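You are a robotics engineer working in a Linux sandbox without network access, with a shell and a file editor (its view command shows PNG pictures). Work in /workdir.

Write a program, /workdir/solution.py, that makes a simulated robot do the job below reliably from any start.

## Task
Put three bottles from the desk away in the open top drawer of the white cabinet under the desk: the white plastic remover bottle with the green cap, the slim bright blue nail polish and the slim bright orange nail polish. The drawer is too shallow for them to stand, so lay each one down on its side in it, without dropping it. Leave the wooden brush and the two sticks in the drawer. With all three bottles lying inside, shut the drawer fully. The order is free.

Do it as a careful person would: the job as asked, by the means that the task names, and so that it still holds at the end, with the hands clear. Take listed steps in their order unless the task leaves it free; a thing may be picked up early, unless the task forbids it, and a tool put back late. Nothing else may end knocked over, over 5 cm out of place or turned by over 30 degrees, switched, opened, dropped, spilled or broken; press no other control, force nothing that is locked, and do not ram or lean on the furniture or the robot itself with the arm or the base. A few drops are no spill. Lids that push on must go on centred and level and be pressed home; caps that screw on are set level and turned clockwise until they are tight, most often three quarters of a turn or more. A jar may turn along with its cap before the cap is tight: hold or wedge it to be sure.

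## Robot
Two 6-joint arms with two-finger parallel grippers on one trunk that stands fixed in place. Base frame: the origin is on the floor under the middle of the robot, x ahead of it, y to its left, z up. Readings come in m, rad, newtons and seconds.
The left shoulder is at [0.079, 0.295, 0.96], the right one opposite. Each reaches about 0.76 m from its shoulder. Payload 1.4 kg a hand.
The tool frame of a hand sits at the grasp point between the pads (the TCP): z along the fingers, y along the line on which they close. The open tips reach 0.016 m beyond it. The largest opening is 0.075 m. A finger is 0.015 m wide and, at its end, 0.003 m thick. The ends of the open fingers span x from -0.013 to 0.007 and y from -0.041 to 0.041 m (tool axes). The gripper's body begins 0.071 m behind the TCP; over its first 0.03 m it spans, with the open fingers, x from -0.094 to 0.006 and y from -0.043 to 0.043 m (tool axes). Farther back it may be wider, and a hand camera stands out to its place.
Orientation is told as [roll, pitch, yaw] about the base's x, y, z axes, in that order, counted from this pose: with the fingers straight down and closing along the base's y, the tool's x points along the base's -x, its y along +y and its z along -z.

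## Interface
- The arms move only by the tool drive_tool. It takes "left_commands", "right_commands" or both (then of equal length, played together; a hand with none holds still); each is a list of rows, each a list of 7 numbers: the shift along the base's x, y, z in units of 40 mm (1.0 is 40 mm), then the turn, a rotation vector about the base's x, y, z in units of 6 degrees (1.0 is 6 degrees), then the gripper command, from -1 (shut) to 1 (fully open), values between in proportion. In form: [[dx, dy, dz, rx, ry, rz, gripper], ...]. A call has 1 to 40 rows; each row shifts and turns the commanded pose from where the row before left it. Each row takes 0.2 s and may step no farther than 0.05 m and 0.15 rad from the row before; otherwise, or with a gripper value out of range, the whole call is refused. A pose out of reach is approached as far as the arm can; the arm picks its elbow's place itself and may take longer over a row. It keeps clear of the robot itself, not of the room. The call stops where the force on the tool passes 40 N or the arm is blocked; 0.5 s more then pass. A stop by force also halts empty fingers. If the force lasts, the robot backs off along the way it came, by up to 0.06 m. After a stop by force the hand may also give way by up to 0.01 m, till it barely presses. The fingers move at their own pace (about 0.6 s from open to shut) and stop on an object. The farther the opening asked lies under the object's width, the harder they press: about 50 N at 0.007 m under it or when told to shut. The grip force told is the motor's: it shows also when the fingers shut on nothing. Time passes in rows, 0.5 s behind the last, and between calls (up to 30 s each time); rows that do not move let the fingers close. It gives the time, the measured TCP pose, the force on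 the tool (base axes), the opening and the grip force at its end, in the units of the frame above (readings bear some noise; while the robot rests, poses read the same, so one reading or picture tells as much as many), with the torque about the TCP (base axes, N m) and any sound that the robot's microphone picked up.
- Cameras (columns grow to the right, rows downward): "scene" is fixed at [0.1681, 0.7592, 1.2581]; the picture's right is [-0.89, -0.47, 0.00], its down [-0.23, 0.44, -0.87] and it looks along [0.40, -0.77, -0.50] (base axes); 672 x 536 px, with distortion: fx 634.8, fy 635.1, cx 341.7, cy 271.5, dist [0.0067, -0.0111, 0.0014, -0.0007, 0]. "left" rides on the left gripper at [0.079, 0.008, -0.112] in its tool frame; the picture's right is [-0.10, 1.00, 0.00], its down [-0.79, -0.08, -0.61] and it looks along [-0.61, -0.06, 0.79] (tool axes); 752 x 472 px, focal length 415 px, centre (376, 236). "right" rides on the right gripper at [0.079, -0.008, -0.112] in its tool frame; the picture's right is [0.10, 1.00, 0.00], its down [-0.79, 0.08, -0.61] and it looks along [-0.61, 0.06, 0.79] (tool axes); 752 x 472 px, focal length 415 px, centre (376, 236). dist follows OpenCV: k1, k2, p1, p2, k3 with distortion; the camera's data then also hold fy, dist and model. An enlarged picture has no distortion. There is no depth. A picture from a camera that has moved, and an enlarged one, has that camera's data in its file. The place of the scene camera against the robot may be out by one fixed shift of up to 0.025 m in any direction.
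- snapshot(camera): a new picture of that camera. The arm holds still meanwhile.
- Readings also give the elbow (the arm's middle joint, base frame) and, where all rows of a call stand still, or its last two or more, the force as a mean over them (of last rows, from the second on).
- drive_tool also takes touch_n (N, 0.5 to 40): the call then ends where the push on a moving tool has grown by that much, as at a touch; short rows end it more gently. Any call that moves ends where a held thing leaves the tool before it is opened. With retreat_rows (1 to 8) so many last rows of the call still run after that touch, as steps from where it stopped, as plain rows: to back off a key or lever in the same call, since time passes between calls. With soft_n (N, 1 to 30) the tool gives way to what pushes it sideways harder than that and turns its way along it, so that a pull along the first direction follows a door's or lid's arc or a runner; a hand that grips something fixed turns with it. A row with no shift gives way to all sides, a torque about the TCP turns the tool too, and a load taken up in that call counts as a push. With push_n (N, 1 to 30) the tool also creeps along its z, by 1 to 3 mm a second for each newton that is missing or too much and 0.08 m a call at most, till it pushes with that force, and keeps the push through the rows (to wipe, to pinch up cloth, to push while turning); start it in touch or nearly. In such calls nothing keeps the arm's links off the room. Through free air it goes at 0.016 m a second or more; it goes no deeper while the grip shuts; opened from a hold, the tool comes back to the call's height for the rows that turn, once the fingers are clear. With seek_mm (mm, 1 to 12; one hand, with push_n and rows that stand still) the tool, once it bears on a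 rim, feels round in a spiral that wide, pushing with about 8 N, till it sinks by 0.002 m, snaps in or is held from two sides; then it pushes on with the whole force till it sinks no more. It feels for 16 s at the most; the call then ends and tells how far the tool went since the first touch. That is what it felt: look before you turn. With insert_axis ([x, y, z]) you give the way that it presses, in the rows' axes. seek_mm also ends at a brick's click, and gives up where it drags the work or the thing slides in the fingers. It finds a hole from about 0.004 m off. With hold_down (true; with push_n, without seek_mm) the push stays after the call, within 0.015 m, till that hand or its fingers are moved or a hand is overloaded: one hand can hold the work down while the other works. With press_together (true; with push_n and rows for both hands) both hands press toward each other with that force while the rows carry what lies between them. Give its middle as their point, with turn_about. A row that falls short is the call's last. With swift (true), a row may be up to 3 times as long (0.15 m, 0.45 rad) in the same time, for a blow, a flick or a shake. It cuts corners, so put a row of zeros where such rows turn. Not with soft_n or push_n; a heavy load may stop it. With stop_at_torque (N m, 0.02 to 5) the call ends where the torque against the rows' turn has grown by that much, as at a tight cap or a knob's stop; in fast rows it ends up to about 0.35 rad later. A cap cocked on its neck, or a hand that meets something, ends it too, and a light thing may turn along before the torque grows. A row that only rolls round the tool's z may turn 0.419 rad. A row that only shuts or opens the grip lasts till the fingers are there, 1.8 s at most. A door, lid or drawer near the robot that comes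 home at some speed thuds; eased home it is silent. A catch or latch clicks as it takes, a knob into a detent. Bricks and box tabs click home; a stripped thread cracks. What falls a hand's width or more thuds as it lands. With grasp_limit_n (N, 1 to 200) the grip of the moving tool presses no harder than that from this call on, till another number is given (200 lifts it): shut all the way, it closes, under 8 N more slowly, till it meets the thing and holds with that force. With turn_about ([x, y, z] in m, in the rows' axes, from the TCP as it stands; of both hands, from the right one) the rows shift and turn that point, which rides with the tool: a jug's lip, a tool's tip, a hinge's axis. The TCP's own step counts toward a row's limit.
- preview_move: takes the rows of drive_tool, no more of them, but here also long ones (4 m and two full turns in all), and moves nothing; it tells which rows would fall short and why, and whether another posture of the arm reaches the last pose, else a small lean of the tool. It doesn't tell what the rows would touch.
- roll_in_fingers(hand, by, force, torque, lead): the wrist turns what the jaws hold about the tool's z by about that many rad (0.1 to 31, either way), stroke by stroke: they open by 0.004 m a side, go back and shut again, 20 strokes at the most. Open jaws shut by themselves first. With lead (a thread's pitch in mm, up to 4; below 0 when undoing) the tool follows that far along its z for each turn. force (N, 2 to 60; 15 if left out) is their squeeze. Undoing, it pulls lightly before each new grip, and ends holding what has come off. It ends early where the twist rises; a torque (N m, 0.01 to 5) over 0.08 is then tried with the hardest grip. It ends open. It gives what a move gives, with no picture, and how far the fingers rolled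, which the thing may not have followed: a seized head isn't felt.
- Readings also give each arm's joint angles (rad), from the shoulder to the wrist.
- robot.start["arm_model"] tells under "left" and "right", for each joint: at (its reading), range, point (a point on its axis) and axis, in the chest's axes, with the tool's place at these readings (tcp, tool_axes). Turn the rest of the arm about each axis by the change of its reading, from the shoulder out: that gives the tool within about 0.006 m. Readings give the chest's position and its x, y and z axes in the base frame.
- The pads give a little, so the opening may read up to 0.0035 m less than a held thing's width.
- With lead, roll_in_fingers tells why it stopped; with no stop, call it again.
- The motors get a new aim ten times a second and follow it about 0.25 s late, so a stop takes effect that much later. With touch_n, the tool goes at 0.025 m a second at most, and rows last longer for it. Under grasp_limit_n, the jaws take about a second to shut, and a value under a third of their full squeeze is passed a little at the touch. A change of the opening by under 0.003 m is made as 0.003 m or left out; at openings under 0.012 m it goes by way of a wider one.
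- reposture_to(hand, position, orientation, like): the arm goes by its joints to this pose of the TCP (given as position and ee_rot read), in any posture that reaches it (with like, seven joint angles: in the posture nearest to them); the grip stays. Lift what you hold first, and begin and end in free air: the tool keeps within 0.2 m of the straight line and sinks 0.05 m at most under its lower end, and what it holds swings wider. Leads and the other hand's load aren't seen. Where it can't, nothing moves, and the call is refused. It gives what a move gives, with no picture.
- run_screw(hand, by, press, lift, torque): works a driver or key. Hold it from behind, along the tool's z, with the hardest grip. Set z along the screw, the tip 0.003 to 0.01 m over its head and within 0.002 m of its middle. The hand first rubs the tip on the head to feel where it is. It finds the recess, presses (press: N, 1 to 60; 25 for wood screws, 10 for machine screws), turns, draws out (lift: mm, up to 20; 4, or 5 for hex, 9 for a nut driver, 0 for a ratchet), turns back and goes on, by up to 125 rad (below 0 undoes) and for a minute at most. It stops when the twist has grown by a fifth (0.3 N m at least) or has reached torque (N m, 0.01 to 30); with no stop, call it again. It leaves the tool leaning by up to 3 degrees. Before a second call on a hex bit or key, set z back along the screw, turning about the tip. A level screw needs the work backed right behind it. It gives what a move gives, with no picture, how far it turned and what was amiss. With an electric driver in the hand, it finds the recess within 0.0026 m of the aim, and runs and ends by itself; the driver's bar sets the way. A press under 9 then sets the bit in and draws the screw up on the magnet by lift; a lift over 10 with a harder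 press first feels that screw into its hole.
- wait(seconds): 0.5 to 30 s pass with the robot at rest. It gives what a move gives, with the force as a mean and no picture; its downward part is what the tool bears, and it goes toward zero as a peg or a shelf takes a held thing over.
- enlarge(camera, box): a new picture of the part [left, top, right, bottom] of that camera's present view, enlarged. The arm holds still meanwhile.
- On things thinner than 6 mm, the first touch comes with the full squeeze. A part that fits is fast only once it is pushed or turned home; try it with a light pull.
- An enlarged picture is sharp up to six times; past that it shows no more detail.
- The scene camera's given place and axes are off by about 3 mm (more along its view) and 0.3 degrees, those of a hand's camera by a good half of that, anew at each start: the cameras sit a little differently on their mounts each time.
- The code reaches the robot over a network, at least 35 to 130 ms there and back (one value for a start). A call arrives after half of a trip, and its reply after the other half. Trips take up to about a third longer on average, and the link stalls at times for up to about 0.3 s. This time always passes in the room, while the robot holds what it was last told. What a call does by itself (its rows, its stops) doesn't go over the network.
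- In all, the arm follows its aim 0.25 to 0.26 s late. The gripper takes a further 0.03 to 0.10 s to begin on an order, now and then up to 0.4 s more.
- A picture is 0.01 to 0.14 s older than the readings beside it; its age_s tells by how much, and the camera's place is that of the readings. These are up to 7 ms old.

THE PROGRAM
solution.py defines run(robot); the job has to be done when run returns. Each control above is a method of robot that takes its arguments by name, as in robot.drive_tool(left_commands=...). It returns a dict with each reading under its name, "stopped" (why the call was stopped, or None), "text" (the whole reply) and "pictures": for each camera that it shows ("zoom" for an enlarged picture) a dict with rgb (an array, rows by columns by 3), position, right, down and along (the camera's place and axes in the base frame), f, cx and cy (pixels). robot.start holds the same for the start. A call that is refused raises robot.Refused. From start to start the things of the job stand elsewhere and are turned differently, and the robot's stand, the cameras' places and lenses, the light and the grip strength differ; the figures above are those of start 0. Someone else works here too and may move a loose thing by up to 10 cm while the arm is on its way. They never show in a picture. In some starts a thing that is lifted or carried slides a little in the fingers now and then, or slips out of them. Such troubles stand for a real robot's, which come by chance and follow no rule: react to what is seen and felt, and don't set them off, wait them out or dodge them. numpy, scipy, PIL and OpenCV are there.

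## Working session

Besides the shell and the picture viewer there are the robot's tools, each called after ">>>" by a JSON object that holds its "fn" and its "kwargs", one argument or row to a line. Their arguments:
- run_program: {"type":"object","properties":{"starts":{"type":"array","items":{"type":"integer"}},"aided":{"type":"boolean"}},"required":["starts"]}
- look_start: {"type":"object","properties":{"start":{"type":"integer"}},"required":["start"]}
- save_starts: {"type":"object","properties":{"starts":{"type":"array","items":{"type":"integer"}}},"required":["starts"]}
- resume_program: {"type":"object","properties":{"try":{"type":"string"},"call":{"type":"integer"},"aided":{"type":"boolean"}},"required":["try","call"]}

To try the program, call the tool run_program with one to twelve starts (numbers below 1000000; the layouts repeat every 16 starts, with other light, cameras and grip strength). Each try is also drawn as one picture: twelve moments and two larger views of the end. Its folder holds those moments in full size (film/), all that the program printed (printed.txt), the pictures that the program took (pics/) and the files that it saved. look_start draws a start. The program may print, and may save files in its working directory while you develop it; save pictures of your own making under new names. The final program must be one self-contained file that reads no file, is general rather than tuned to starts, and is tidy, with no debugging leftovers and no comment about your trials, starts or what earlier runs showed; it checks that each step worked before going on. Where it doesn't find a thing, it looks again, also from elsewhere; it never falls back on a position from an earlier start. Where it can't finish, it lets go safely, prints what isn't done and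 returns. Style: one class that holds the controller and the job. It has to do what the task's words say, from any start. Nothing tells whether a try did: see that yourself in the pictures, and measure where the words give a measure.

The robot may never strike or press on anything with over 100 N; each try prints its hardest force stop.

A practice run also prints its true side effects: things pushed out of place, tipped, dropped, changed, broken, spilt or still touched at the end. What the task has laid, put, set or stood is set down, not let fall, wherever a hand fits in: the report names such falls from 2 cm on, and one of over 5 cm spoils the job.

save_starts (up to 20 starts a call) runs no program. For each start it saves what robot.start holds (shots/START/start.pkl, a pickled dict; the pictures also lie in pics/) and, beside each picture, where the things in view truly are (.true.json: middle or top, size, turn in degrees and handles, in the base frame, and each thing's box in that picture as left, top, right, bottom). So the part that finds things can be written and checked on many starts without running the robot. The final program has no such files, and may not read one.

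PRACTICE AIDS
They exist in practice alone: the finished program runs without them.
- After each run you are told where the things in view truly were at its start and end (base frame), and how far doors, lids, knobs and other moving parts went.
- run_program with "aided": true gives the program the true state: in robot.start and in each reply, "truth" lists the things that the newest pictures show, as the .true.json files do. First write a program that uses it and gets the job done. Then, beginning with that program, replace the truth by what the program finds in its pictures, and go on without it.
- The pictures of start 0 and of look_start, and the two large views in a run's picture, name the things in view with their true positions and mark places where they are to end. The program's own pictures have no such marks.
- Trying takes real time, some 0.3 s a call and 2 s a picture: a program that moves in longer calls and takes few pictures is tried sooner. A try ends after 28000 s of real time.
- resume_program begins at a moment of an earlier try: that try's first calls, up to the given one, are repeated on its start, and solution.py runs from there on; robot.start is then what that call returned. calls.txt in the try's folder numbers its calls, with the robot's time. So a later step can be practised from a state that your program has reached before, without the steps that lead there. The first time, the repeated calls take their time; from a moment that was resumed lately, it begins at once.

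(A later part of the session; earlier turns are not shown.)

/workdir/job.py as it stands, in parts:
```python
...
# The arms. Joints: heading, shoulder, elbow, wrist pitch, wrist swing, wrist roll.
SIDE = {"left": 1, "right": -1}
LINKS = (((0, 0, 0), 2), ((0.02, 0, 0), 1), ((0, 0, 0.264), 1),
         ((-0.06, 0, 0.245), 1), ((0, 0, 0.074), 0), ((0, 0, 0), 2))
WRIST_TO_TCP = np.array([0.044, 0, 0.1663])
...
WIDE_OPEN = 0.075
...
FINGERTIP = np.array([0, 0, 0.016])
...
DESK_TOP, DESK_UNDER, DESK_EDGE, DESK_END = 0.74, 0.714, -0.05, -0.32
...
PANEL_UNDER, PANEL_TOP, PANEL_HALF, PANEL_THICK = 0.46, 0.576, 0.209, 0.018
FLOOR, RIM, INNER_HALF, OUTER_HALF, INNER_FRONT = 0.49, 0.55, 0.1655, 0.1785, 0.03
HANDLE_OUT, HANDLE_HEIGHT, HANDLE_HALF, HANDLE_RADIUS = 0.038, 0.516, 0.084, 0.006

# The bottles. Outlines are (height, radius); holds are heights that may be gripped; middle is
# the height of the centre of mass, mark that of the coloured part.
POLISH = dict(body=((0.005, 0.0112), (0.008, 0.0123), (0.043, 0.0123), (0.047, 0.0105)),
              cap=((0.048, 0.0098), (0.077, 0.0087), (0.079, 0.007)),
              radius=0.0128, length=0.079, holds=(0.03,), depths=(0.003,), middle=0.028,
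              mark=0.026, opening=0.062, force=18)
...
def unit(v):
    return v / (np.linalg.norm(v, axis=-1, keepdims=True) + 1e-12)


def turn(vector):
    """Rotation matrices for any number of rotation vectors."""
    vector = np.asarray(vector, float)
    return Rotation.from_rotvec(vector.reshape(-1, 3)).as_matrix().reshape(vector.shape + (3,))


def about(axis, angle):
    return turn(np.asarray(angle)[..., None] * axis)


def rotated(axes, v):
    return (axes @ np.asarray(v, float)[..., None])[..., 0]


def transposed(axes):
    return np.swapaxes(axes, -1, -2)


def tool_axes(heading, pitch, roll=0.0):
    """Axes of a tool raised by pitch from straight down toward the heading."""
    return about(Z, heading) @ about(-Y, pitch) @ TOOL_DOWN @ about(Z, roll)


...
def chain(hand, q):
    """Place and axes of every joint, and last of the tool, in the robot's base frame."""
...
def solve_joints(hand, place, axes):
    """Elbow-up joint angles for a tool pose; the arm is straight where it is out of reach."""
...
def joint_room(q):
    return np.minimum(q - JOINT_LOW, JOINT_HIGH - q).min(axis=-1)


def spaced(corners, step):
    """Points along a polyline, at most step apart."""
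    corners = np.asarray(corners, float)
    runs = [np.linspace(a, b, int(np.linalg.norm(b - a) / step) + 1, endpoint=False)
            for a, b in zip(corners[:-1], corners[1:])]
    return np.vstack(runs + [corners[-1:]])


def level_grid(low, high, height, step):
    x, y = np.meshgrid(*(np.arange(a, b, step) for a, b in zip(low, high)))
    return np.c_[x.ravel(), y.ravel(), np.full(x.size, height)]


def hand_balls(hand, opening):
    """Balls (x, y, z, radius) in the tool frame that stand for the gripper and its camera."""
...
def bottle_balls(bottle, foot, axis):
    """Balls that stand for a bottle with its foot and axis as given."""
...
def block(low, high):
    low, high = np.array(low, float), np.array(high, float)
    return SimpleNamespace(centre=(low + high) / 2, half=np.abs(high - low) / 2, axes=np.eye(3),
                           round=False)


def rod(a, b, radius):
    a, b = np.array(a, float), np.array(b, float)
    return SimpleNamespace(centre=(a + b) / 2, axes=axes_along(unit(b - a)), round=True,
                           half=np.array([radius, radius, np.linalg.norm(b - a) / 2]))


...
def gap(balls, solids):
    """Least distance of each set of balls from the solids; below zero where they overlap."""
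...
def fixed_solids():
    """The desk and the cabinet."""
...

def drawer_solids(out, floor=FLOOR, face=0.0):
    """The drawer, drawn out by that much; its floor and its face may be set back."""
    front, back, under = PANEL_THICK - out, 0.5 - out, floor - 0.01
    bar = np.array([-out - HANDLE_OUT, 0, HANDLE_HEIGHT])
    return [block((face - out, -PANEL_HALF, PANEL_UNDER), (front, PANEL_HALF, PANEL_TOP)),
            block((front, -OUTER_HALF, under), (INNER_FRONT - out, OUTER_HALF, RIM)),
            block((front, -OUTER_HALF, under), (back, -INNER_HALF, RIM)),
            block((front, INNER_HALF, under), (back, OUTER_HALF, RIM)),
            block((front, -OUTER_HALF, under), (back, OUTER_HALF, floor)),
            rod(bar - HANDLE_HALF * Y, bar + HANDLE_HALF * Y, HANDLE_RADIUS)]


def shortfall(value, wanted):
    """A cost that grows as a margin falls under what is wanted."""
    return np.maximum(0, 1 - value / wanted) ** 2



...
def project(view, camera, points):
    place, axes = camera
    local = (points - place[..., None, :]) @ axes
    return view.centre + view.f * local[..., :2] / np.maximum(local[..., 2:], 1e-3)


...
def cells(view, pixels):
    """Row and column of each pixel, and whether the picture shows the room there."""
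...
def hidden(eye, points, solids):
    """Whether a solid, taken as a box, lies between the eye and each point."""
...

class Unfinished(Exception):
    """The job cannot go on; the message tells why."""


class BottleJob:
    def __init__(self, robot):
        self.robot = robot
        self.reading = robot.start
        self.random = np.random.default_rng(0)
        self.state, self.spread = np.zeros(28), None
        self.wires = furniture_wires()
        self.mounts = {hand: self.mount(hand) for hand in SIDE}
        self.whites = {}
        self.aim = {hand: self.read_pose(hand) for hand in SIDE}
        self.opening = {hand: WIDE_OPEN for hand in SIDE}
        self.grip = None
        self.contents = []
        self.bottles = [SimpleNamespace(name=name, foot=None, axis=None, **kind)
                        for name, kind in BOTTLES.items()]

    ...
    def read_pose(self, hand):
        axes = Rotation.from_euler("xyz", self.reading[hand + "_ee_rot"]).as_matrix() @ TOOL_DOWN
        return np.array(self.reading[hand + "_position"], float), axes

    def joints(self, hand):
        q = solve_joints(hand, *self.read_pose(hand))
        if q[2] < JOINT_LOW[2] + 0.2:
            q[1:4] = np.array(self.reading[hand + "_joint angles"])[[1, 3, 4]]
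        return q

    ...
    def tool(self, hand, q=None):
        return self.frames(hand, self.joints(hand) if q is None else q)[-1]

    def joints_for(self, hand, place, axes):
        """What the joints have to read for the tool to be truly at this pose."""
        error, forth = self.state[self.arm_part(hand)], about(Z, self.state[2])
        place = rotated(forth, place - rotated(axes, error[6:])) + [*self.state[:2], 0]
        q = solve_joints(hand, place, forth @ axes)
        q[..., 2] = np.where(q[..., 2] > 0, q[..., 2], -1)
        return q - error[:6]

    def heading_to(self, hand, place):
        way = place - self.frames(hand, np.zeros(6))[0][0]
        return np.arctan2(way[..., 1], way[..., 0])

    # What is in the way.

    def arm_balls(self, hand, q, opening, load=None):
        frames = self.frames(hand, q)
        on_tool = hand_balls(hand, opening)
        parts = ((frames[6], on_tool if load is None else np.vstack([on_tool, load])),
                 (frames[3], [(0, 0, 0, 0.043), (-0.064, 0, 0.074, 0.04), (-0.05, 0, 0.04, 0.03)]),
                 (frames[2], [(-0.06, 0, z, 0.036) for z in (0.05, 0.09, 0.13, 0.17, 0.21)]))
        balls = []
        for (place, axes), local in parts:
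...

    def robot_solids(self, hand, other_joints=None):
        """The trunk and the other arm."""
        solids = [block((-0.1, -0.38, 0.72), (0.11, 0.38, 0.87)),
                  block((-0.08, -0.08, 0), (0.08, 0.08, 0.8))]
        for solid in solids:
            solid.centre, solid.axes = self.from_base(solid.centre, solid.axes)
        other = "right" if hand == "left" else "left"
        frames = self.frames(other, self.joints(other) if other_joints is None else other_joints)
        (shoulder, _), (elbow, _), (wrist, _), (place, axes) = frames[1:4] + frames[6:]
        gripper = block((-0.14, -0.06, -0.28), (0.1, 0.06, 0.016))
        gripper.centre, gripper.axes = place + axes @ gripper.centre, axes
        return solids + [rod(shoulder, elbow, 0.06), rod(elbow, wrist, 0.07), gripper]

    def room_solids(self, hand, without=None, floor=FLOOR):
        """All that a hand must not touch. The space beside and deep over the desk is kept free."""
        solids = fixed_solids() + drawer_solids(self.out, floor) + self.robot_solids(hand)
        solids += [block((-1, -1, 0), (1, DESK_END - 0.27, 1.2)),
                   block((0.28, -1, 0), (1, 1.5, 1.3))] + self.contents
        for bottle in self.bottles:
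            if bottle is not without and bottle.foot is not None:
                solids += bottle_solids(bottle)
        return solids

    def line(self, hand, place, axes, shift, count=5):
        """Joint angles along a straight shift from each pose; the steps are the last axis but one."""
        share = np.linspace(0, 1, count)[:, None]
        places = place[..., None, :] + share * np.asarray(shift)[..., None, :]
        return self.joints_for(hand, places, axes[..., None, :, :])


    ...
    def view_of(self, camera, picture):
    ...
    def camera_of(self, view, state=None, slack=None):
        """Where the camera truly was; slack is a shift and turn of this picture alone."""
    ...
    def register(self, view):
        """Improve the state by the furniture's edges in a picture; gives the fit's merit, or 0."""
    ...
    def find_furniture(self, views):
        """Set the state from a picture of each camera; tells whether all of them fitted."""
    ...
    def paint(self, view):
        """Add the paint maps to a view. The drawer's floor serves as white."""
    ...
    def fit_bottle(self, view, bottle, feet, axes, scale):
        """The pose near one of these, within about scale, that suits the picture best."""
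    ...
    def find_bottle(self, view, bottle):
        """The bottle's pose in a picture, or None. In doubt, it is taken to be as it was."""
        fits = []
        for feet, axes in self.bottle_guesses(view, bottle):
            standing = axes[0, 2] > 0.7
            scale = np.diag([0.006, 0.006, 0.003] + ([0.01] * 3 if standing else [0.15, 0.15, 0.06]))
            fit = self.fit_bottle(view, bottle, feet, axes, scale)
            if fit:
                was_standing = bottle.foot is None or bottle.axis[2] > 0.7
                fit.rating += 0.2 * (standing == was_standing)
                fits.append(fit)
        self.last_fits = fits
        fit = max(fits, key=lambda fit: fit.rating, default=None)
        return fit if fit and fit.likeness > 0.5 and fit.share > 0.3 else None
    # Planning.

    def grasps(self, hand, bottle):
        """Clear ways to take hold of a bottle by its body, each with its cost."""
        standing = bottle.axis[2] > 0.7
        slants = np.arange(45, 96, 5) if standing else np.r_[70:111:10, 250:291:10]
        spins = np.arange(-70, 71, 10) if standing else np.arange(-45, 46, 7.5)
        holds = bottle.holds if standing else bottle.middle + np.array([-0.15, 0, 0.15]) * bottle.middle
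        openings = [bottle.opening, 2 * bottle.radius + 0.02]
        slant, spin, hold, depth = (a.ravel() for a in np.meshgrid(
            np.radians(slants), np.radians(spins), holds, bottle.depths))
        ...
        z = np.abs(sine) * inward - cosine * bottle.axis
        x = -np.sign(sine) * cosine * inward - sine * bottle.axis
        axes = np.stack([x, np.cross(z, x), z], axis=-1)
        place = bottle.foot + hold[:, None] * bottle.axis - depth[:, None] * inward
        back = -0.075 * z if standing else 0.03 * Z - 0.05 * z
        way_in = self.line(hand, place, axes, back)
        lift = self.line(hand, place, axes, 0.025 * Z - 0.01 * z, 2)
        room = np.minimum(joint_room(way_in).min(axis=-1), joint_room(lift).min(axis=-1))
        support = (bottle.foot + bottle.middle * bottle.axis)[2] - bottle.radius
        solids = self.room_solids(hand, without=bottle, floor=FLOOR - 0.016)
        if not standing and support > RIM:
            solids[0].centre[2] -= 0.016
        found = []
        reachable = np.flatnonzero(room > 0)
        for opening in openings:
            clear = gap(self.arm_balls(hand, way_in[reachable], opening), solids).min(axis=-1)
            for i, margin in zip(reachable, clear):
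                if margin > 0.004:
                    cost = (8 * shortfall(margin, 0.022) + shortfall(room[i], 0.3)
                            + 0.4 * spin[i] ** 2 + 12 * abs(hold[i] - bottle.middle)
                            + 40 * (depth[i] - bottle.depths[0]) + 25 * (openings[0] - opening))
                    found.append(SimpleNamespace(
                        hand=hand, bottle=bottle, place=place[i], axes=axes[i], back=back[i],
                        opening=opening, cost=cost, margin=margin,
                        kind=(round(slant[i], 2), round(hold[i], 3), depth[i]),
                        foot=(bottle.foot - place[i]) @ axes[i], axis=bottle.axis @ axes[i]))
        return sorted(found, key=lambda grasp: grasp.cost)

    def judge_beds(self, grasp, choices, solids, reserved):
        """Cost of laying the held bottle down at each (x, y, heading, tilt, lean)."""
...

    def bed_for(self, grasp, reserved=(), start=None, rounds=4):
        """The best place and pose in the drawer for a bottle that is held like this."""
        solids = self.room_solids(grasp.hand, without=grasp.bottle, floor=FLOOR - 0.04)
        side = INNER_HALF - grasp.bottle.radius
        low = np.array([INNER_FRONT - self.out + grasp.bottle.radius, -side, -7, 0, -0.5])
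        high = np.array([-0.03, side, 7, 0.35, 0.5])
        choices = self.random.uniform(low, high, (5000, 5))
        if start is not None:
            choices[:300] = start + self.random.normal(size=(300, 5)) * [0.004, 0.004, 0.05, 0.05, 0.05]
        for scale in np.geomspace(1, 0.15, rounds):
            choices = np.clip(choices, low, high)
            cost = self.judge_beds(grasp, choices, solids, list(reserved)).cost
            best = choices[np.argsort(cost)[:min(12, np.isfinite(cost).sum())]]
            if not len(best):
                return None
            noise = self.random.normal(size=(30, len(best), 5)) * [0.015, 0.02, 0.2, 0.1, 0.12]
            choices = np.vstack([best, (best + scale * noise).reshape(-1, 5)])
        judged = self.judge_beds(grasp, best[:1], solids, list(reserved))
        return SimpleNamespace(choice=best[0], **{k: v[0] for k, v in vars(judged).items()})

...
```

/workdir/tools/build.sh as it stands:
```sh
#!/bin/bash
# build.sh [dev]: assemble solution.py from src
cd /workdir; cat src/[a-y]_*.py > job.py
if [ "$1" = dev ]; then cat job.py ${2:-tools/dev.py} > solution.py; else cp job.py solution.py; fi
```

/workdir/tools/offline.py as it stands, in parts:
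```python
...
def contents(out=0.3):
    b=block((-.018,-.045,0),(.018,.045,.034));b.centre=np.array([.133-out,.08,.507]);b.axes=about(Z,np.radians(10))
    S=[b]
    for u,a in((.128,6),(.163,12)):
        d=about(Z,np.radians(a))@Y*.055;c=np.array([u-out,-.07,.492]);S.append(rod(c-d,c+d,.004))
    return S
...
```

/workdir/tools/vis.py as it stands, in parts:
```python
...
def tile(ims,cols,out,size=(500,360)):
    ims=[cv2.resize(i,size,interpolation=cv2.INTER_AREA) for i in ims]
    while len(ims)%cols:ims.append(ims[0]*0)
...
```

```bash
cd /workdir && python3 - <<'E'
p='/workdir/src/d_look.py';s=open(p).read()
s=s.replace('''        return fit if fit and fit.likeness > 0.5 and fit.share > 0.3 else None
''','''        return fit if fit and fit.likeness > 0.4 and fit.rating > 1.6 else None

    def update_bottles(self, view):
        """Take over the bottles' poses from a picture; gives the bottles that it shows."""
        found = []
        for bottle in self.bottles:
            fit = None if self.grip and bottle is self.grip.bottle else self.find_bottle(view, bottle)
            if fit:
                bottle.foot, bottle.axis = fit.foot, fit.axis
                found.append(bottle)
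        return found

    def update_grip(self, view):
        """See how the held bottle lies between the fingers by now."""
        grasp = self.grip
        place, axes = self.tool(grasp.hand, view.joints)
        scale = block_diag(axes * [0.007, 0.0015, 0.005],
                           np.cross(axes.T, axes @ grasp.axis).T * [0.02, 0.12, 0.02])
        fit = self.fit_bottle(view, grasp.bottle, (place + axes @ grasp.foot)[None],
                              (axes @ grasp.axis)[None], scale)
        self.last_fits = [fit]
        if fit and fit.likeness > 0.3 and fit.share > 0.3:
            grasp.foot, grasp.axis = (fit.foot - place) @ axes, fit.axis @ axes

    def update_contents(self, view):
        """Put boxes round the wooden things in the drawer; keep those that are out of sight."""
        camera, step = self.camera_of(view), 0.002
        low = np.array([INNER_FRONT - self.out, -INNER_HALF]) + 0.003
        high = np.array([0, INNER_HALF - 0.003])
        shape = [len(np.arange(a, b, step)) for a, b in zip(low[::-1], high[::-1])]
        screens = self.screens()
        for bottle in self.bottles:
            if bottle.foot is not None:
                screens.append(rod(bottle.foot, bottle.foot + bottle.length * bottle.axis,
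                                   bottle.radius + 0.003))

        def shown(points):
            row, column, free = cells(view, project(view, camera, points))
            return row, column, free & ~hidden(camera[0], points, screens)

        def wood(height):
            points = level_grid(low, high, FLOOR + height, step)
            row, column, free = shown(points)
            return (free & (view.paints["wood"][row, column] > 0.4)).reshape(shape).astype(np.uint8)

        bulky = cv2.morphologyEx(wood(0.027), cv2.MORPH_OPEN, np.ones((7, 7), np.uint8))
        shadow = cv2.morphologyEx(wood(0.002), cv2.MORPH_OPEN, np.ones((7, 7), np.uint8))
        slim = wood(0.002) * (1 - cv2.dilate(shadow, np.ones((9, 9), np.uint8)))
        corners = np.array([(0, 0, 1), (1, 1, 1), (1, -1, 1), (-1, 1, 1), (-1, -1, 1)])
        self.contents = [box for box in self.contents
                         if not shown(box.centre + (corners * box.half) @ box.axes.T)[2].all()]
        for mask, height in ((bulky, 0.036), (slim, 0.006)):
            for outline in cv2.findContours(mask, cv2.RETR_EXTERNAL, cv2.CHAIN_APPROX_NONE)[0]:
                middle, size, angle = cv2.minAreaRect(outline)
                if max(size) * step > 0.025:
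                    box = block((0, 0, 0), (*(np.add(size, 1) * step), height))
                    box.centre = np.r_[low + np.multiply(middle, step), FLOOR + height / 2]
                    box.axes = about(Z, np.radians(angle))
                    self.contents.append(box)

    def look(self, camera):
        view = self.view_of(camera, self.robot.snapshot(camera=camera)["pictures"][camera])
        view.merit = self.register(view)
        self.paint(view)
        return view
''')
open(p,'w').write(s)

p='/workdir/src/c_model.py';s=open(p).read()
s=s.replace('''class Unfinished(Exception):
    """The job cannot go on; the message tells why."""
''','''class Setback(Exception):
    """A step did not work; the message tells why."""
''')
s=s.replace("self.aim = {hand: self.read_pose(hand) for hand in SIDE}","self.aim = {hand: self.joints(hand) for hand in SIDE}")
s=s.replace("        self.grip = None\n","        self.hand = self.grip = None\n")
s=s.replace('''    def robot_solids(self, hand, other_joints=None):''','''    def robot_solids(self, hand):''')
s=s.replace('''        other = "right" if hand == "left" else "left"
        frames = self.frames(other, self.joints(other) if other_joints is None else other_joints)
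''','''        other = OTHER[hand]
        frames = self.frames(other, self.parked(other) if self.planning else self.joints(other))
''')
s=s.replace("        self.contents = []\n","        self.contents = []\n        self.planning = False\n")
s=s.replace('''    # What is in the way.
''','''    def parked(self, hand):
        """Joint angles for a hand that waits: drawn in, and turned outward where there is room."""
        q = np.array([(SIDE[hand] * out, -0.3, 2, 1.35, 0, 0) for out in (0.35, 0.15, 0, -0.15)])
        clear = gap(self.arm_balls(hand, q, WIDE_OPEN), fixed_solids() + outer_solids())
        return q[np.minimum(clear, 0.04).argmax()]

    # What is in the way.
''')
s=s.replace('''        """All that a hand must not touch. The space beside and deep over the desk is kept free."""
        solids = fixed_solids() + drawer_solids(self.out, floor) + self.robot_solids(hand)
        solids += [block((-1, -1, 0), (1, DESK_END - 0.27, 1.2)),
                   block((0.28, -1, 0), (1, 1.5, 1.3))] + self.contents
''','''        """All that a hand must not touch."""
        solids = fixed_solids() + outer_solids() + drawer_solids(self.out, floor)
        solids += self.robot_solids(hand) + self.contents
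''')
open(p,'w').write(s)
p='/workdir/src/a_head.py';s=open(p).read()
s=s.replace('''SIDE = {"left": 1, "right": -1}
''','''SIDE = {"left": 1, "right": -1}
OTHER = {"left": "right", "right": "left"}
''')
s=s.replace('''def drawer_solids(''','''def outer_solids():
    """The space beside the desk and deep over it, where other things stand."""
    return [block((-1, -1, 0), (1, DESK_END - 0.27, 1.2)), block((0.28, -1, 0), (1, 1.5, 1.3))]


def drawer_solids(''')
open(p,'w').write(s)
E
cat > src/f_move.py <<'E'

    # Moving.

    def send(self, hand, path, **options):
        """Command these joint angles, one set a row. Gives whether all of them were played."""
        for first in range(0, len(path), 40):
            place, axes = chain(hand, np.vstack([self.aim[hand], path[first:first + 40]]))[-1]
            turns = Rotation.from_matrix(axes[1:] @ transposed(axes[:-1])).as_rotvec(degrees=True)
            grip = np.full(len(turns), np.clip(2 * self.opening[hand] / WIDE_OPEN - 1, -1, 1))
            rows = np.c_[np.diff(place, axis=0) / 0.04, turns / 6, grip]
            self.reading = self.robot.drive_tool(**{hand + "_commands": rows.tolist()}, **options)
            if self.reading["stopped"] or "out of reach" in self.reading["text"]:
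                self.aim[hand] = self.joints(hand)
                return False
            self.aim[hand] = path[first:first + 40][-1]
        return True

    def play(self, hand, path, speed):
        """Go through joint angles at about that speed of the tool, starting and ending gently."""
        path = np.vstack([self.aim[hand], path])
        path = spaced(path, 0.01)
        place, axes = chain(hand, path)[-1]
        turns = Rotation.from_matrix(axes[1:] @ transposed(axes[:-1])).magnitude()
        steps = np.maximum(np.linalg.norm(np.diff(place, axis=0), axis=1), 0.27 * turns)
        way = np.r_[0, np.cumsum(steps + 1e-9)]
        pace = np.minimum(np.arange(1, 4 + way[-1] / (0.2 * speed)), 3)
        pace = np.minimum(pace, pace[::-1])
        stations = np.cumsum(pace) / pace.sum() * way[-1]
        return self.send(hand, np.stack([np.interp(stations, way, q) for q in path.T], axis=1))

    def set_fingers(self, hand, opening, **options):
        self.opening[hand] = opening
        self.send(hand, np.tile(self.aim[hand], (2, 1)), **options)

    def check_motion(self, done):
        """Raise a setback if the held bottle has gone or something has stopped the arm."""
        grasp = self.grip
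        if grasp and self.reading[grasp.hand + "_opening"] < grasp.bottle.cap[0][1]:
            self.grip = grasp.bottle.foot = None
            raise Setback(f"the {grasp.bottle.name} slipped out of the fingers")
        if not done and self.reading["stopped"]:
            raise Setback(f"the arm was stopped: {self.reading['stopped']}")

    def settle(self, hand, q, tolerance):
        """The joints are soft and stick, so aim beyond what is missing till the tool is there."""
        place, axes = self.tool(hand, q)
        for _ in range(5):
            now, now_axes = self.tool(hand)
            twist = Rotation.from_matrix(axes @ now_axes.T).magnitude()
            if max(np.linalg.norm(place - now), 0.1 * twist) < tolerance:
                return
            self.check_motion(self.play(hand, self.aim[hand] + 0.9 * (q - self.joints(hand)), 0.1))

    def slide(self, hand, place, axes, speed=0.05, tolerance=0.002):
        """Go straight to a pose nearby."""
        start, start_axes = self.tool(hand)
        share = np.linspace(0, 1, 8)[:, None]
        twist = Rotation.from_matrix(axes @ start_axes.T).as_rotvec()
        path = self.joints_for(hand, start + share * (place - start), turn(share * twist) @ start_axes)
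        if joint_room(path[-1]) < -0.06:
            raise Setback("the place is out of reach")
        self.check_motion(self.play(hand, path + self.aim[hand] - self.joints(hand), speed))
        self.settle(hand, path[-1], tolerance)

    def route(self, hand, goal):
        """A curve in the joints to the goal that keeps clear of everything."""
        start, grasp = self.joints(hand), self.grip
        load = grasp and bottle_balls(grasp.bottle, grasp.foot, grasp.axis)
        opening = max(self.reading[hand + "_opening"], self.opening[hand])
        solids = self.room_solids(hand, without=grasp and grasp.bottle)
        s = (1 - np.cos(np.linspace(0, np.pi, 24)))[:, None] / 2
        shapes = 4 * s * (1 - s) * np.c_[1 + 0 * s, 4 * s - 2]

        def judge(bends):
            q = start + s * (goal - start) + shapes @ bends
            balls = self.arm_balls(hand, q, opening, load)
            clear = gap(balls, solids)
            strides = np.linalg.norm(np.gradient(balls[..., ::9, :3], axis=1), axis=-1).max(axis=-1)
            toll = 1 + 12 * shortfall(clear, 0.055) + 20 * shortfall(joint_room(q) + 0.1, 0.12)
            if grasp:
                x, y, _ = self.tool(hand, q)[0].transpose(2, 0, 1)
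                aside = np.maximum(np.abs(y) - INNER_HALF, INNER_FRONT - self.out - x)
                toll += 10 * np.clip(np.minimum(aside, DESK_EDGE - x) + 0.02, 0, 0.1)
            least = min(0.015, clear[0, [0, -1]].min() - 0.003)
            return (strides * toll).sum(axis=1) + 100 * np.maximum(least - clear.min(axis=1), 0), q, clear

        best = np.zeros((1, 2, 6))
        for width in (0.35, 0.25, 0.15, 0.1, 0.06, 0.04):
            noise = self.random.normal(size=(48, 2, 6)) * [[1], [0.5]] * self.random.random((48, 1, 1))
            bends = np.vstack([best, np.resize(best, noise.shape) + width * noise])
            cost, paths, clear = judge(bends)
            best = bends[np.argsort(cost)[:4]]
        path, clear = paths[cost.argmin()], clear[cost.argmin()]
        self.last_route = clear
        if clear.min() < min(0.008, clear[[0, -1]].min() - 0.004):
            raise Setback("there is no clear way for the arm")
        return path

    def travel(self, hand, goal, tolerance=0.004):
        path = self.route(hand, goal)
        path += np.linspace(1, 0, len(path))[:, None] ** 4 * (self.aim[hand] - path[0])
        self.check_motion(self.play(hand, path, 0.1 if self.grip else 0.13))
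        self.settle(hand, goal, tolerance)

    def use(self, hand):
        """Make room for this hand by parking the other."""
        if hand != self.hand:
            self.travel(OTHER[hand], self.parked(OTHER[hand]), 0.03)
            self.hand = hand

    def look_at(self, hand, target, distance, pitch, aside=0.0):
        """Take a picture of a point with the hand's camera, the fingers clear of the view."""
        offset, lens = self.mounts[hand]
        sight = lens @ unit(np.array([0, -0.33, 1]))
        swing, tilt, scale = (a.ravel() for a in np.meshgrid(
            np.linspace(-0.6, 0.6, 9), np.linspace(-0.3, 0.3, 5), (0.85, 1, 1.15)))
        axes = tool_axes(self.heading_to(hand, target) / 2 + aside + swing, pitch + tilt)
        place = target - rotated(axes, offset + distance * scale[:, None] * sight)
        q = self.joints_for(hand, place, axes)
        clear = gap(self.arm_balls(hand, q, WIDE_OPEN), self.room_solids(hand))
        cost = (swing ** 2 + 3 * tilt ** 2 + 2 * np.abs(scale - 1) + 5 * shortfall(clear, 0.06)
                + shortfall(joint_room(q), 0.25))
        cost[(clear < 0.025) | (joint_room(q) < 0)] = np.inf
        if not np.isfinite(cost.min()):
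            return None
        self.opening[hand] = WIDE_OPEN
        self.travel(hand, q[cost.argmin()], 0.03)
        return self.look(hand)
E
cat > src/g_job.py <<'E'

    # The steps of the job.

    def stowed(self, bottle):
        """Whether the bottle was last seen lying on its side inside the drawer."""
        if bottle.foot is None:
            return False
        x, y, z = (bottle.foot + np.outer([0, bottle.length], bottle.axis)).T
        return (abs(bottle.axis[2]) < 0.3 and z.max() < FLOOR + bottle.radius + 0.02
                and np.abs(y).max() < INNER_HALF + 0.005 and x.min() > INNER_FRONT - self.out - 0.005)

    def get_bearings(self):
        pictures = self.robot.start["pictures"]
        for _ in range(3):
            views = {camera: self.view_of(camera, picture) for camera, picture in pictures.items()}
            if self.find_furniture(views):
                break
            for hand in SIDE:
                place, axes = self.read_pose(hand)
                self.play(hand, solve_joints(hand, place + [-0.03, 0.04 * SIDE[hand], 0.02], axes), 0.1)
            pictures = {camera: self.robot.snapshot(camera=camera)["pictures"][camera]
                        for camera in pictures}
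        else:
            raise Setback("the desk and the open drawer were not found")
        for camera in (*SIDE, "scene"):
            self.paint(views[camera])
            self.update_bottles(views[camera])
            if camera in SIDE:
                self.update_contents(views[camera])

    def survey(self, hand):
        """Look into the drawer and over the desk, and search on for any bottle not seen."""
        self.use(hand)
        middle = np.array([-self.out / 2 - 0.01, 0, FLOOR])
        places = [(middle, 0.5, 0, 0)]
        places += [(np.array([0.06, y, DESK_TOP + 0.03]), 0.36, 0.45, aside)
                   for y, aside in ((0, 0), (0.15, 0.4), (-0.15, -0.4), (0, 0.7), (0, -0.7))]
        places += [(middle + [0.12, y, 0], 0.4, 0.35, 0) for y in (0.08, -0.08)]
        missing = {bottle.name for bottle in self.bottles}
        for i, place in enumerate(places):
            view = self.look_at(hand, *place)
            views = [view] if view else []
            if i < 2:
                views.insert(0, self.look("scene"))
            for view in views:
                missing -= {bottle.name for bottle in self.update_bottles(view)}
                if view.camera == hand:
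                    self.update_contents(view)
            if not missing:
                return
        for bottle in self.bottles:
            if bottle.name in missing:
                bottle.foot = None

    def next_plan(self):
        """Plan for the bottle nearest to the robot, and keep a bed free for the largest one."""
        waiting = sorted((b for b in self.bottles if b.foot is not None and not self.stowed(b)),
                         key=lambda bottle: bottle.foot[0])
        largest = max(waiting, key=lambda bottle: bottle.length, default=None)
        self.planning, best, reserved = True, None, []
        if len(waiting) > 1 and largest.length > POLISH["length"]:
            everything = self.bottles
            self.bottles = [b for b in everything if self.stowed(b)]
            plan = self.plan_for(largest)
            self.bottles = everything
            if plan:
                bed, reach = plan.bed, plan.bed.axes[:, 1] * (largest.radius + 0.018)
                reserved = [rod(bed.foot, bed.foot + largest.length * bed.axis, largest.radius + 0.004),
                            rod(bed.place - reach, bed.place + reach, 0.015)]
        for bottle in waiting:
            kept = [] if bottle is largest else reserved
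            plan = self.plan_for(bottle, kept) or (kept and self.plan_for(bottle))
            if plan and (best is None or plan.cost < best.cost):
                best = plan
            if best and best.cost < 4:
                break
        self.planning = False
        return best

    def take(self, grasp):
        """Close in on the bottle, looking twice on the way, then grip and lift it."""
        hand, bottle = grasp.hand, grasp.bottle
        self.opening[hand] = grasp.opening
        self.travel(hand, self.joints_for(hand, grasp.place + grasp.back, grasp.axes))
        for share in (0.5, 0):
            foot, axis = bottle.foot, bottle.axis
            seen = self.update_bottles(self.look(hand))
            if not any(b is bottle for b in seen):
                raise Setback(f"the {bottle.name} is no longer where it was")
            if np.linalg.norm(bottle.foot - foot) > 0.02 or bottle.axis @ axis < 0.95:
                raise Setback(f"the {bottle.name} has been moved")
            if axis[2] < 0.7:
                grasp.axes = about(Z, np.cross(axis, bottle.axis)[2]) @ grasp.axes
            grasp.place = bottle.foot - grasp.axes @ grasp.foot
            way_in = self.line(hand, grasp.place, grasp.axes, grasp.back)
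            if gap(self.arm_balls(hand, way_in, grasp.opening), self.grasp_solids(hand, bottle)).min() < 0:
                raise Setback(f"something is in the way of the {bottle.name}")
            if share == 0:
                self.slide(hand, grasp.place + 0.2 * grasp.back, grasp.axes)
            self.slide(hand, grasp.place + share * grasp.back, grasp.axes)
        self.set_fingers(hand, 0, grasp_limit_n=bottle.force)
        self.reading = self.robot.wait(seconds=0.5)
        if abs(self.reading[hand + "_opening"] - 2 * bottle.radius + 0.001) > 0.005:
            raise Setback(f"the fingers did not close on the {bottle.name}")
        place, axes = self.tool(hand)
        grasp.foot, grasp.axis = (bottle.foot - place) @ axes * [1, 0, 1], unit(bottle.axis @ axes * [1, 0, 1])
        grasp.place, grasp.axes, self.grip = place, axes, grasp
        self.slide(hand, place + 0.025 * Z - 0.01 * axes[:, 2], axes, tolerance=0.006)

    def set_down(self, place, axes, rise):
        """Lower the held bottle till it rests, ease it out of the fingers and rise."""
        hand, bottle = self.grip.hand, self.grip.bottle
        self.slide(hand, place + 0.4 * rise, axes, tolerance=0.003)
        self.slide(hand, place + 0.014 * Z, axes, tolerance=0.003)
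        stalls = 0
        while stalls < 2:
            height = self.tool(hand)[0][2]
            if height < place[2] - 0.02:
                raise Setback("the bottle found nothing to rest on")
            lower = self.joints_for(hand, np.r_[place[:2], height - 0.006], axes)
            self.check_motion(self.play(hand, self.aim[hand] + lower - self.joints(hand), 0.05))
            stalls = stalls + 1 if height - self.tool(hand)[0][2] < 0.0025 else 0
        self.set_fingers(hand, 0, grasp_limit_n=3)
        grasp, self.grip = self.grip, None
        self.set_fingers(hand, 2 * bottle.radius + 0.012)
        place, axes = self.tool(hand)
        bottle.foot, bottle.axis = place + axes @ grasp.foot, axes @ grasp.axis
        self.slide(hand, place + rise, axes, tolerance=0.01)

    def lay_down(self, plan):
        """Carry the held bottle over its bed, check bed and grip there, and set it down."""
        grasp, hand = self.grip, self.grip.hand
        bed = plan.bed
        for _ in range(4):
            self.travel(hand, self.joints_for(hand, bed.place + bed.rise, bed.axes), 0.006)
            view = self.look(hand)
            self.update_grip(view)
            grasp.bottle.foot = self.tool(hand)[0] + self.tool(hand)[1] @ grasp.foot
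            grasp.bottle.axis = self.tool(hand)[1] @ grasp.axis
            self.update_bottles(view)
            self.update_contents(view)
            old, bed = bed, self.bed_for(grasp, plan.reserved, near=bed.choice)
            if bed is None:
                raise Setback(f"there is no room for the {grasp.bottle.name}")
            if np.linalg.norm(bed.place - old.place) < 0.025 and np.trace(bed.axes @ old.axes.T) > 2.9:
                self.set_down(bed.place, bed.axes, bed.rise)
                return
        raise Setback(f"the {grasp.bottle.name} does not stay put in the fingers")

    def back_off(self):
        """After a setback, put back what is held, open the fingers and draw the hand away."""
        hand, grasp = self.hand, self.grip
        if grasp:
            self.travel(hand, self.joints_for(hand, grasp.place + 0.04 * Z, grasp.axes))
            self.set_down(grasp.place, grasp.axes, grasp.back)
            return
        if self.reading[hand + "_opening"] < 0.055:
            self.set_fingers(hand, min(self.reading[hand + "_opening"] + 0.02, WIDE_OPEN))
        place, axes = self.tool(hand)
        way = self.line(hand, place, axes, 0.02 * Z - 0.05 * axes[:, 2])
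        clear = gap(self.arm_balls(hand, way, self.opening[hand]), self.room_solids(hand))
        if clear[0] < 0.03 and clear[-1] > clear[0] and joint_room(way).min() > 0:
            self.slide(hand, *self.tool(hand, way[-1]), tolerance=0.02)

    def stow_bottles(self):
        near = min(SIDE, key=lambda hand: np.linalg.norm(self.frames(hand, np.zeros(6))[0][0][:2]))
        self.survey(near)
        for _ in range(12):
            if all(map(self.stowed, self.bottles)):
                return
            plan = self.next_plan()
            try:
                if plan is None:
                    self.survey(OTHER[self.hand])
                    continue
                if plan.grasp.hand != self.hand:
                    self.use(plan.grasp.hand)
                    self.look_at(self.hand, np.array([-self.out / 2, 0, FLOOR]), 0.45, 0)
                self.take(plan.grasp)
                self.lay_down(plan)
            except Setback as setback:
                print(f"Trying again: {setback}.")
                self.back_off()
            self.survey(self.hand)
        if not all(map(self.stowed, self.bottles)):
            raise Setback("not all bottles could be put away")

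    def plan_push(self, hand):
        """Where to set the shut fingertips on the drawer's face, and how to turn the hand on the way."""
        outs = np.linspace(self.out + 0.04, -0.015, 7)
        solids = fixed_solids() + outer_solids() + self.robot_solids(hand)
        tips = hand_balls(hand, 0)[:, 2] > -0.012

        def joints_at(choice, out):
            share = np.clip(1 - out / self.out, 0, 1)[:, None]
            angles = choice[..., None, 1:4] * (1 - share) + choice[..., None, 4:] * share
            axes = tool_axes(*np.moveaxis(angles, -1, 0))
            tip = np.stack(np.broadcast_arrays(-out, choice[..., :1], PUSH_HEIGHT), axis=-1)
            return self.joints_for(hand, tip - rotated(axes, FINGERTIP), axes)

        def judge(choices):
            q = joints_at(choices, outs)
            room = joint_room(q).min(axis=1)
            live = np.flatnonzero(room > 0)
            balls = self.arm_balls(hand, joints_at(choices[live], np.maximum(outs, 0)), 0)
            on_drawer = balls + np.clip(outs, 0, self.out)[:, None, None] * [1, 0, 0, 0]
            far = np.r_[~tips, np.ones(balls.shape[2] - len(tips), bool)]
            clear = np.minimum(gap(balls[:, :, far], solids), gap(on_drawer[:, :, far], drawer_solids(0)))
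            square = self.tool(hand, q[live])[1][..., 0, 2].min(axis=1)
            cost = np.full(len(choices), np.inf)
            cost[live] = np.where(clear.min(axis=1) > 0.006, (
                8 * shortfall(clear.min(axis=1), 0.025) + 3 * shortfall(room[live], 0.4)
                + 4 * np.abs(choices[live, 0]) + 3 * shortfall(square, 0.9)
                + 0.3 * ((choices[live, 1:4] - choices[live, 4:]) ** 2).sum(axis=1)), np.inf)
            return cost

        low, high = np.array([[-0.17, -1, 0, -1.8, -1, 0.4, -1.8], [0.17, 1, 1.4, 1.8, 1, 1.4, 1.8]])
        choices = self.random.uniform(low, high, (3000, 7))
        for scale in (0.12, 0.08, 0.04, 0.02, 0):
            cost = judge(choices)
            best = choices[np.argsort(cost)[:10]]
            noise = self.random.normal(size=(25, 10, 7)) * (high - low) * scale
            choices = np.clip(np.vstack([best, *(best + noise)]), low, high)
        return SimpleNamespace(hand=hand, cost=cost.min(), choice=best[0],
                               joints_at=lambda out: joints_at(best[0], np.atleast_1d(out)))

    def push_drawer(self):
        """Push the drawer slowly by its face till it goes no farther."""
        self.planning = True
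        push = min((self.plan_push(hand) for hand in SIDE), key=lambda push: push.cost)
        self.planning = False
        if not np.isfinite(push.cost):
            raise Setback("no hand can reach to shut the drawer")
        hand = push.hand
        if hand != self.hand:
            self.use(hand)
            self.look_at(hand, np.array([-self.out / 2, 0, FLOOR]), 0.45, 0)
        self.set_fingers(hand, 0, grasp_limit_n=20)
        self.travel(hand, push.joints_at(self.out + 0.04)[0])
        self.look(hand)
        self.settle(hand, push.joints_at(self.out + 0.04)[0], 0.003)

        def tip_out():
            place, axes = self.tool(hand)
            return -(place + axes @ FINGERTIP)[0]

        stalled = 0
        while stalled < 0.06:
            before = tip_out()
            stride = np.clip(before / 3, 0.012, 0.035)
            path = push.joints_at(np.linspace(before, before - stride, 4)[1:])
            done = self.play(hand, path + self.aim[hand] - self.joints(hand), 0.04)
            gained = before - tip_out()
            stalled = stalled + stride - gained if gained < 0.002 else 0
            if not done or (before < 0.012 and stalled > 0.03):
                break
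        reached = tip_out()
        self.state[3] = max(reached, 0)
        self.spread[3, 3] += 0.008 ** 2
        self.aim_back = None
        self.check_motion(self.play(hand, push.joints_at(np.linspace(reached, reached + 0.08, 5)), 0.06))

    def shut_drawer(self):
        for _ in range(3):
            self.push_drawer()
            view = self.look_at(self.hand, np.array([-self.out, 0, PANEL_TOP]), 0.3, 0.3)
            if view and view.merit and self.out < 0.003:
                return
        raise Setback("the drawer does not shut fully")

    def run(self):
        try:
            self.get_bearings()
            self.stow_bottles()
            self.shut_drawer()
            self.travel(self.hand, self.parked(self.hand), 0.03)
        except Setback as setback:
            print(f"Not done: {setback}.")


def run(robot):
    BottleJob(robot).run()
E
python3 - <<'E'
p='/workdir/src/e_plan.py';s=open(p).read()
s=s.replace('''    def grasps(self, hand, bottle):''','''    def grasp_solids(self, hand, bottle):
        """What is in the way of a grasp; fingertips may come near to what a bottle lies on."""
        solids = self.room_solids(hand, without=bottle, floor=FLOOR - 0.016)
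        if bottle.axis[2] < 0.7 and bottle.foot[2] > DESK_TOP:
            solids[0].centre[2] -= 0.012
        return solids

    def grasps(self, hand, bottle):''')
s=s.replace('''        support = (bottle.foot + bottle.middle * bottle.axis)[2] - bottle.radius
        solids = self.room_solids(hand, without=bottle, floor=FLOOR - 0.016)
        if not standing and support > RIM:
            solids[0].centre[2] -= 0.016
        found = []
''','''        solids, found = self.grasp_solids(hand, bottle), []
''')
a=s.index("    def bed_for(")
s=s[:a]+'''    def bed_for(self, grasp, reserved, near=None):
        """The best place and pose in the drawer for a bottle that is held like this, or None."""
        solids = self.room_solids(grasp.hand, without=grasp.bottle, floor=FLOOR - 0.04)
        side = INNER_HALF - grasp.bottle.radius
        low = np.array([INNER_FRONT - self.out + grasp.bottle.radius, -side, -7, 0, -0.5])
        high = np.array([-0.03, side, 7, 0.35, 0.5])
        spread = np.array([0.015, 0.02, 0.2, 0.1, 0.12])
        choices = self.random.uniform(low, high, (5000, 5))
        if near is not None:
            choices[:300] = near + self.random.normal(size=(300, 5)) * spread / 3
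        for scale in (1, 0.5, 0.3, 0.15):
            choices = np.clip(choices, low, high)
            cost = self.judge_beds(grasp, choices, solids, reserved).cost
            if near is not None:
                cost += np.minimum(0.1 * (((choices - near) / spread) ** 2).sum(axis=1), 1.5)
            best = choices[np.argsort(cost)[:min(12, np.isfinite(cost).sum())]]
            if not len(best):
                return None
            noise = self.random.normal(size=(30, len(best), 5)) * spread
            choices = np.vstack([best, *(best + scale * noise)])
        judged = self.judge_beds(grasp, best[:1], solids, reserved)
        return SimpleNamespace(choice=best[0], **{k: v[0] for k, v in vars(judged).items()})

    def plan_for(self, bottle, reserved=()):
        """The cheapest pair of a grasp and a bed for this bottle, or None."""
        best, reserved = None, list(reserved)
        for hand in SIDE:
            change = 0.3 * (hand != self.hand)
            slants = {}
            for grasp in self.grasps(hand, bottle):
                slants.setdefault(grasp.slant, grasp)
            for grasp in sorted(slants.values(), key=lambda g: g.cost + abs(np.cos(g.slant)))[:5]:
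                if best and grasp.cost + change + 0.4 > best.cost:
                    continue
                bed = self.bed_for(grasp, reserved)
                if bed and (best is None or grasp.cost + bed.cost + change < best.cost):
                    best = SimpleNamespace(grasp=grasp, bed=bed, reserved=reserved,
                                           cost=grasp.cost + bed.cost + change)
        return best
'''
s=s.replace("kind=(round(slant[i], 2), round(hold[i], 3), depth[i]),","slant=slant[i],")
open(p,'w').write(s)
p='/workdir/src/a_head.py';s=open(p).read()
s=s.replace("0.038, 0.516, 0.084, 0.006\n","0.038, 0.516, 0.084, 0.006\nPUSH_HEIGHT = 0.55\n")
open(p,'w').write(s)
E
cat > tools/dev.py <<'E'


# ---- development harness ----
import pickle, time, traceback
np.set_printoptions(precision=1, suppress=True, linewidth=220)
_LOG = open("log.txt", "a")
_T0 = time.time()
_NAMES = {'orange nail polish': 'tangerine nail polish', 'blue nail polish': 'cobalt nail polish', 'remover bottle': 'polish remover bottle'}
_REC = []
def say(*a):
    print(*a, file=_LOG, flush=True)
class Spy:
    def __init__(s, robot):
        s.r = robot; s.start = robot.start; s.Refused = robot.Refused; s.n = 0; s.pics = 0; s.truth = {}; s.job = None
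    def __getattr__(s, name):
        def call(**kw):
            r = getattr(s.r, name)(**kw); s.n += 1
            if name in ('snapshot', 'enlarge'): s.pics += 1; s.last = r
            if r.get('truth'):
                t = r['truth']
                s.truth = t
            if name == 'drive_tool':
                h = 'left' if 'left_commands' in kw else 'right'; J = s.job
                old = J.reading; J.reading = r; p, R = J.tool(h); q = J.joints(h); J.reading = old
                rows = np.array(kw[h + '_commands'])
                odd = {k: v for k, v in r.items() if k not in ('text', 'pictures', 'truth', 'clock') and not k.startswith(('left_', 'right_', 'chest')) and v}
                say(f"   #{s.n} t{r['clock']:.0f} {h[0]} n{len(rows)} d", rows[:, :3].sum(0) * 40, 'at', p * 1000, 'F', r[h + '_ft_force'], f"op {r[h + '_opening'] * 1000:.1f} g{r[h + '_gripper_force']}", {k: v for k, v in kw.items() if 'commands' not in k} or '', odd or '')
            return r
        return call
def _wrap(name, after=None, before=None):
    f = getattr(BottleJob, name)
    def g(self, *a, **k):
        if before: before(self, *a, **k)
        t = time.time(); r = f(self, *a, **k)
        if after: after(self, r, time.time() - t, *a, **k)
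        return r
    setattr(BottleJob, name, g)
def _fit(f):
    return 'none' if not f else f"{'S' if f.axis[2] > .7 else 'L'} l{f.likeness:.2f} r{f.rating:.2f} s{f.share:.2f} {f.foot * 1000} {np.round(f.axis * 100).astype(int)}"
def _plan(p):
    if not p: return 'NONE'
    g, b = p.grasp, p.bed
    return f"{g.bottle.name} {g.hand} cost {p.cost:.2f} slant {np.degrees(g.slant):.0f} foot {g.foot * 1000} op {g.opening:.3f} gm {g.margin * 1000:.0f} | " + _bed(b)
def _bed(b):
    return 'NO BED' if not b else f"bed {b.choice[:2] * 1000} hd {(np.degrees(b.choice[2]) + 180) % 360 - 180:.0f} tilt {np.degrees(b.choice[3]):.0f} lean {np.degrees(b.choice[4]):.0f} m {b.margin * 1000:.0f} fall {b.fall * 1000:.0f} place {b.place * 1000}"
def _looked(J, v, dt, cam):
    f = J.last_fit; R = J.robot
    say(f"  LOOK {cam} pic{R.pics} ({dt:.1f}s) merit {v.merit:.0f}", f and f"hits {f.hits:.0f} share {f.share:.2f} prior {f.hits - f.merit:.1f}", 'out', round(J.out * 1000, 1), 'tool moved', (J.tool(cam)[0] - J._before) * 1000 if cam in SIDE else '')
    _REC.append(dict(n=R.pics, cam=cam, pic={k: x for k, x in R.last['pictures'][cam].items() if k != 'rgb'}, state=J.state.copy(), spread=J.spread.copy(), slack=v.slack, reading={k: x for k, x in J.reading.items() if k not in ('pictures', 'truth')}, truth=R.last.get('truth'), whites=dict(J.whites), mounts=J.mounts, prior=J._prior,
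                     bottles=[(b.foot, b.axis) for b in J.bottles], grip=J.grip and (J.grip.bottle.name, J.grip.foot, J.grip.axis), contents=[vars(c) for c in J.contents]))
def _prelook(J, cam):
    J._before = J.tool(cam)[0] if cam in SIDE else 0; J._prior = (J.state.copy(), J.spread.copy())
_wrap('look', _looked, _prelook)
_wrap('find_bottle', lambda J, r, dt, v, b: (r or J.last_fits) and say('     ', b.name[:4], 'OK ' + _fit(r) if r else 'no ' + _fit(max(J.last_fits, key=lambda f: f.rating))))
_wrap('update_grip', lambda J, r, dt, v: say('      grip', _fit(J.last_fits[0]), 'now', J.grip.foot * 1000, np.round(J.grip.axis * 100)), lambda J, v: say('      grip was', J.grip.foot * 1000, np.round(J.grip.axis * 100)))
_wrap('update_contents', lambda J, r, dt, v: say('      contents', ' '.join(f"{c.centre[:2] * 1000}{c.half * 2000}" for c in J.contents)))
_wrap('next_plan', lambda J, r, dt: say(f'PLAN ({dt:.0f}s)', _plan(r)))
_wrap('bed_for', lambda J, r, dt, g, res, near=None: near is not None and say('  REBED', _bed(r)))
_wrap('route', lambda J, r, dt, h, goal: say(f'  route {h} ({dt:.1f}s) to', J.tool(h, goal)[0] * 1000, 'q', np.round(np.degrees(goal)), 'clear', np.round(J.last_route[[0, 3, 6, 9, 12, 15, 18, 21, 23]] * 1000), 'min', round(J.last_route.min() * 1000)))
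_wrap('plan_push', lambda J, r, dt, h: say(f'PUSH {h} ({dt:.1f}s) cost {r.cost:.2f} y {r.choice[0]:.3f}', np.degrees(r.choice[1:])))
_wrap('slide', None, lambda J, h, p, R, **k: say('  slide to', p * 1000))
for _n in ('survey', 'take', 'lay_down', 'set_down', 'back_off', 'push_drawer'):
    _wrap(_n, None, lambda J, *a, _n=_n, **k: say(f'{_n.upper()} real {time.time() - _T0:.0f}s'))
_print = print
def print(*a, **k):
    if 'file' not in k: say('PRINT', *a)
    _print(*a, **k)
def run(robot):
    spy = Spy(robot); J = spy.job = BottleJob(spy)
    try: J.run()
    except Exception: print(traceback.format_exc()[-900:])
    finally:
        pickle.dump(_REC, open('rec.pkl', 'wb')); say('END real', round(time.time() - _T0), 'state', J.state[:4] * 1000)
E
tools/build.sh dev && python3 -c "import ast;ast.parse(open('/workdir/solution.py').read())" && wc -l job.py
```

```text
1394 job.py
```

>>> {"fn": "run_program", "kwargs": {
  "starts": [1],
  "aided": true
}}

```text
start 1: the program ran to its end; ended at 350 s after 157 calls; force stops 0; side effects: pedestal drawer3 is still touched; picture: runs/008_start1/film.png
truly, at the start (base frame, m): tangerine nail polish middle [0.63, 0.085, 0.769], turned -90.0 degrees; top pedestal drawer inside top [0.593, 0.07, 0.49], turned -90.0 degrees; cobalt nail polish middle [0.68, 0.02, 0.769], turned -90.0 degrees; polish remover bottle middle [0.694, 0.183, 0.806], turned 9.0 degrees; top pedestal drawer middle [0.533, 0.07, 0.503], slid to 0.3 (shut 0.0, open 0.455); tangerine nail polish brush cap middle [0.63, 0.085, 0.783], turned -90.0 degrees; lid middle [0.694, 0.183, 0.867], turned 9.0 degrees; cobalt nail polish brush cap middle [0.68, 0.02, 0.783], turned -90.0 degrees
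truly, at the end (base frame, m): polish remover bottle middle [0.844, 0.094, 0.514], turned -37.0 degrees; top pedestal drawer middle [0.833, 0.07, 0.503], slid to -0.0 (shut 0.0, open 0.455); middle pedestal drawer middle [0.829, 0.07, 0.348], slid to 0.0 (shut 0.0, open 0.455); soak bowl middle [0.92, 0.06, 0.765], turned -90.0 degrees; top chest drawer middle [0.15, -0.742, 0.81], slid to -0.0 (shut 0.0, open 0.343); buffing block middle [0.9, 0.38, 0.752], turned -82.0 degrees
truly, parts that move: top pedestal drawer slides from 0 (shut) to 455 (open) mm: 300 at the start, -0 to 300 on the way, -0 at the end; top chest drawer slides from 0 (shut) to 343 (open) mm: -0 at the start, -0 to -0 on the way, -0 at the end; magnifier lens turns from 0 (shut) to 80 (open) degrees: 0 at the start, 0 to 0 on the way, 0 at the end; shaker switch turns from -11 (shut) to 11 (open) degrees: -11 at the start, -11 to -11 on the way, -11 at the end; middle pedestal drawer slides from 0 (shut) to 455 (open) mm: 0 at the start, 0 to 0 on the way, 0 at the end
solution.py:1307: RuntimeWarning: divide by zero encountered in divide
  share = np.clip(1 - out / self.out, 0, 1)[:, None]
Not done: the arm was stopped: stopped in row 22 (left hand): the arm was blocked (forearm on something outside); the commanded pose is now the measured one.
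```

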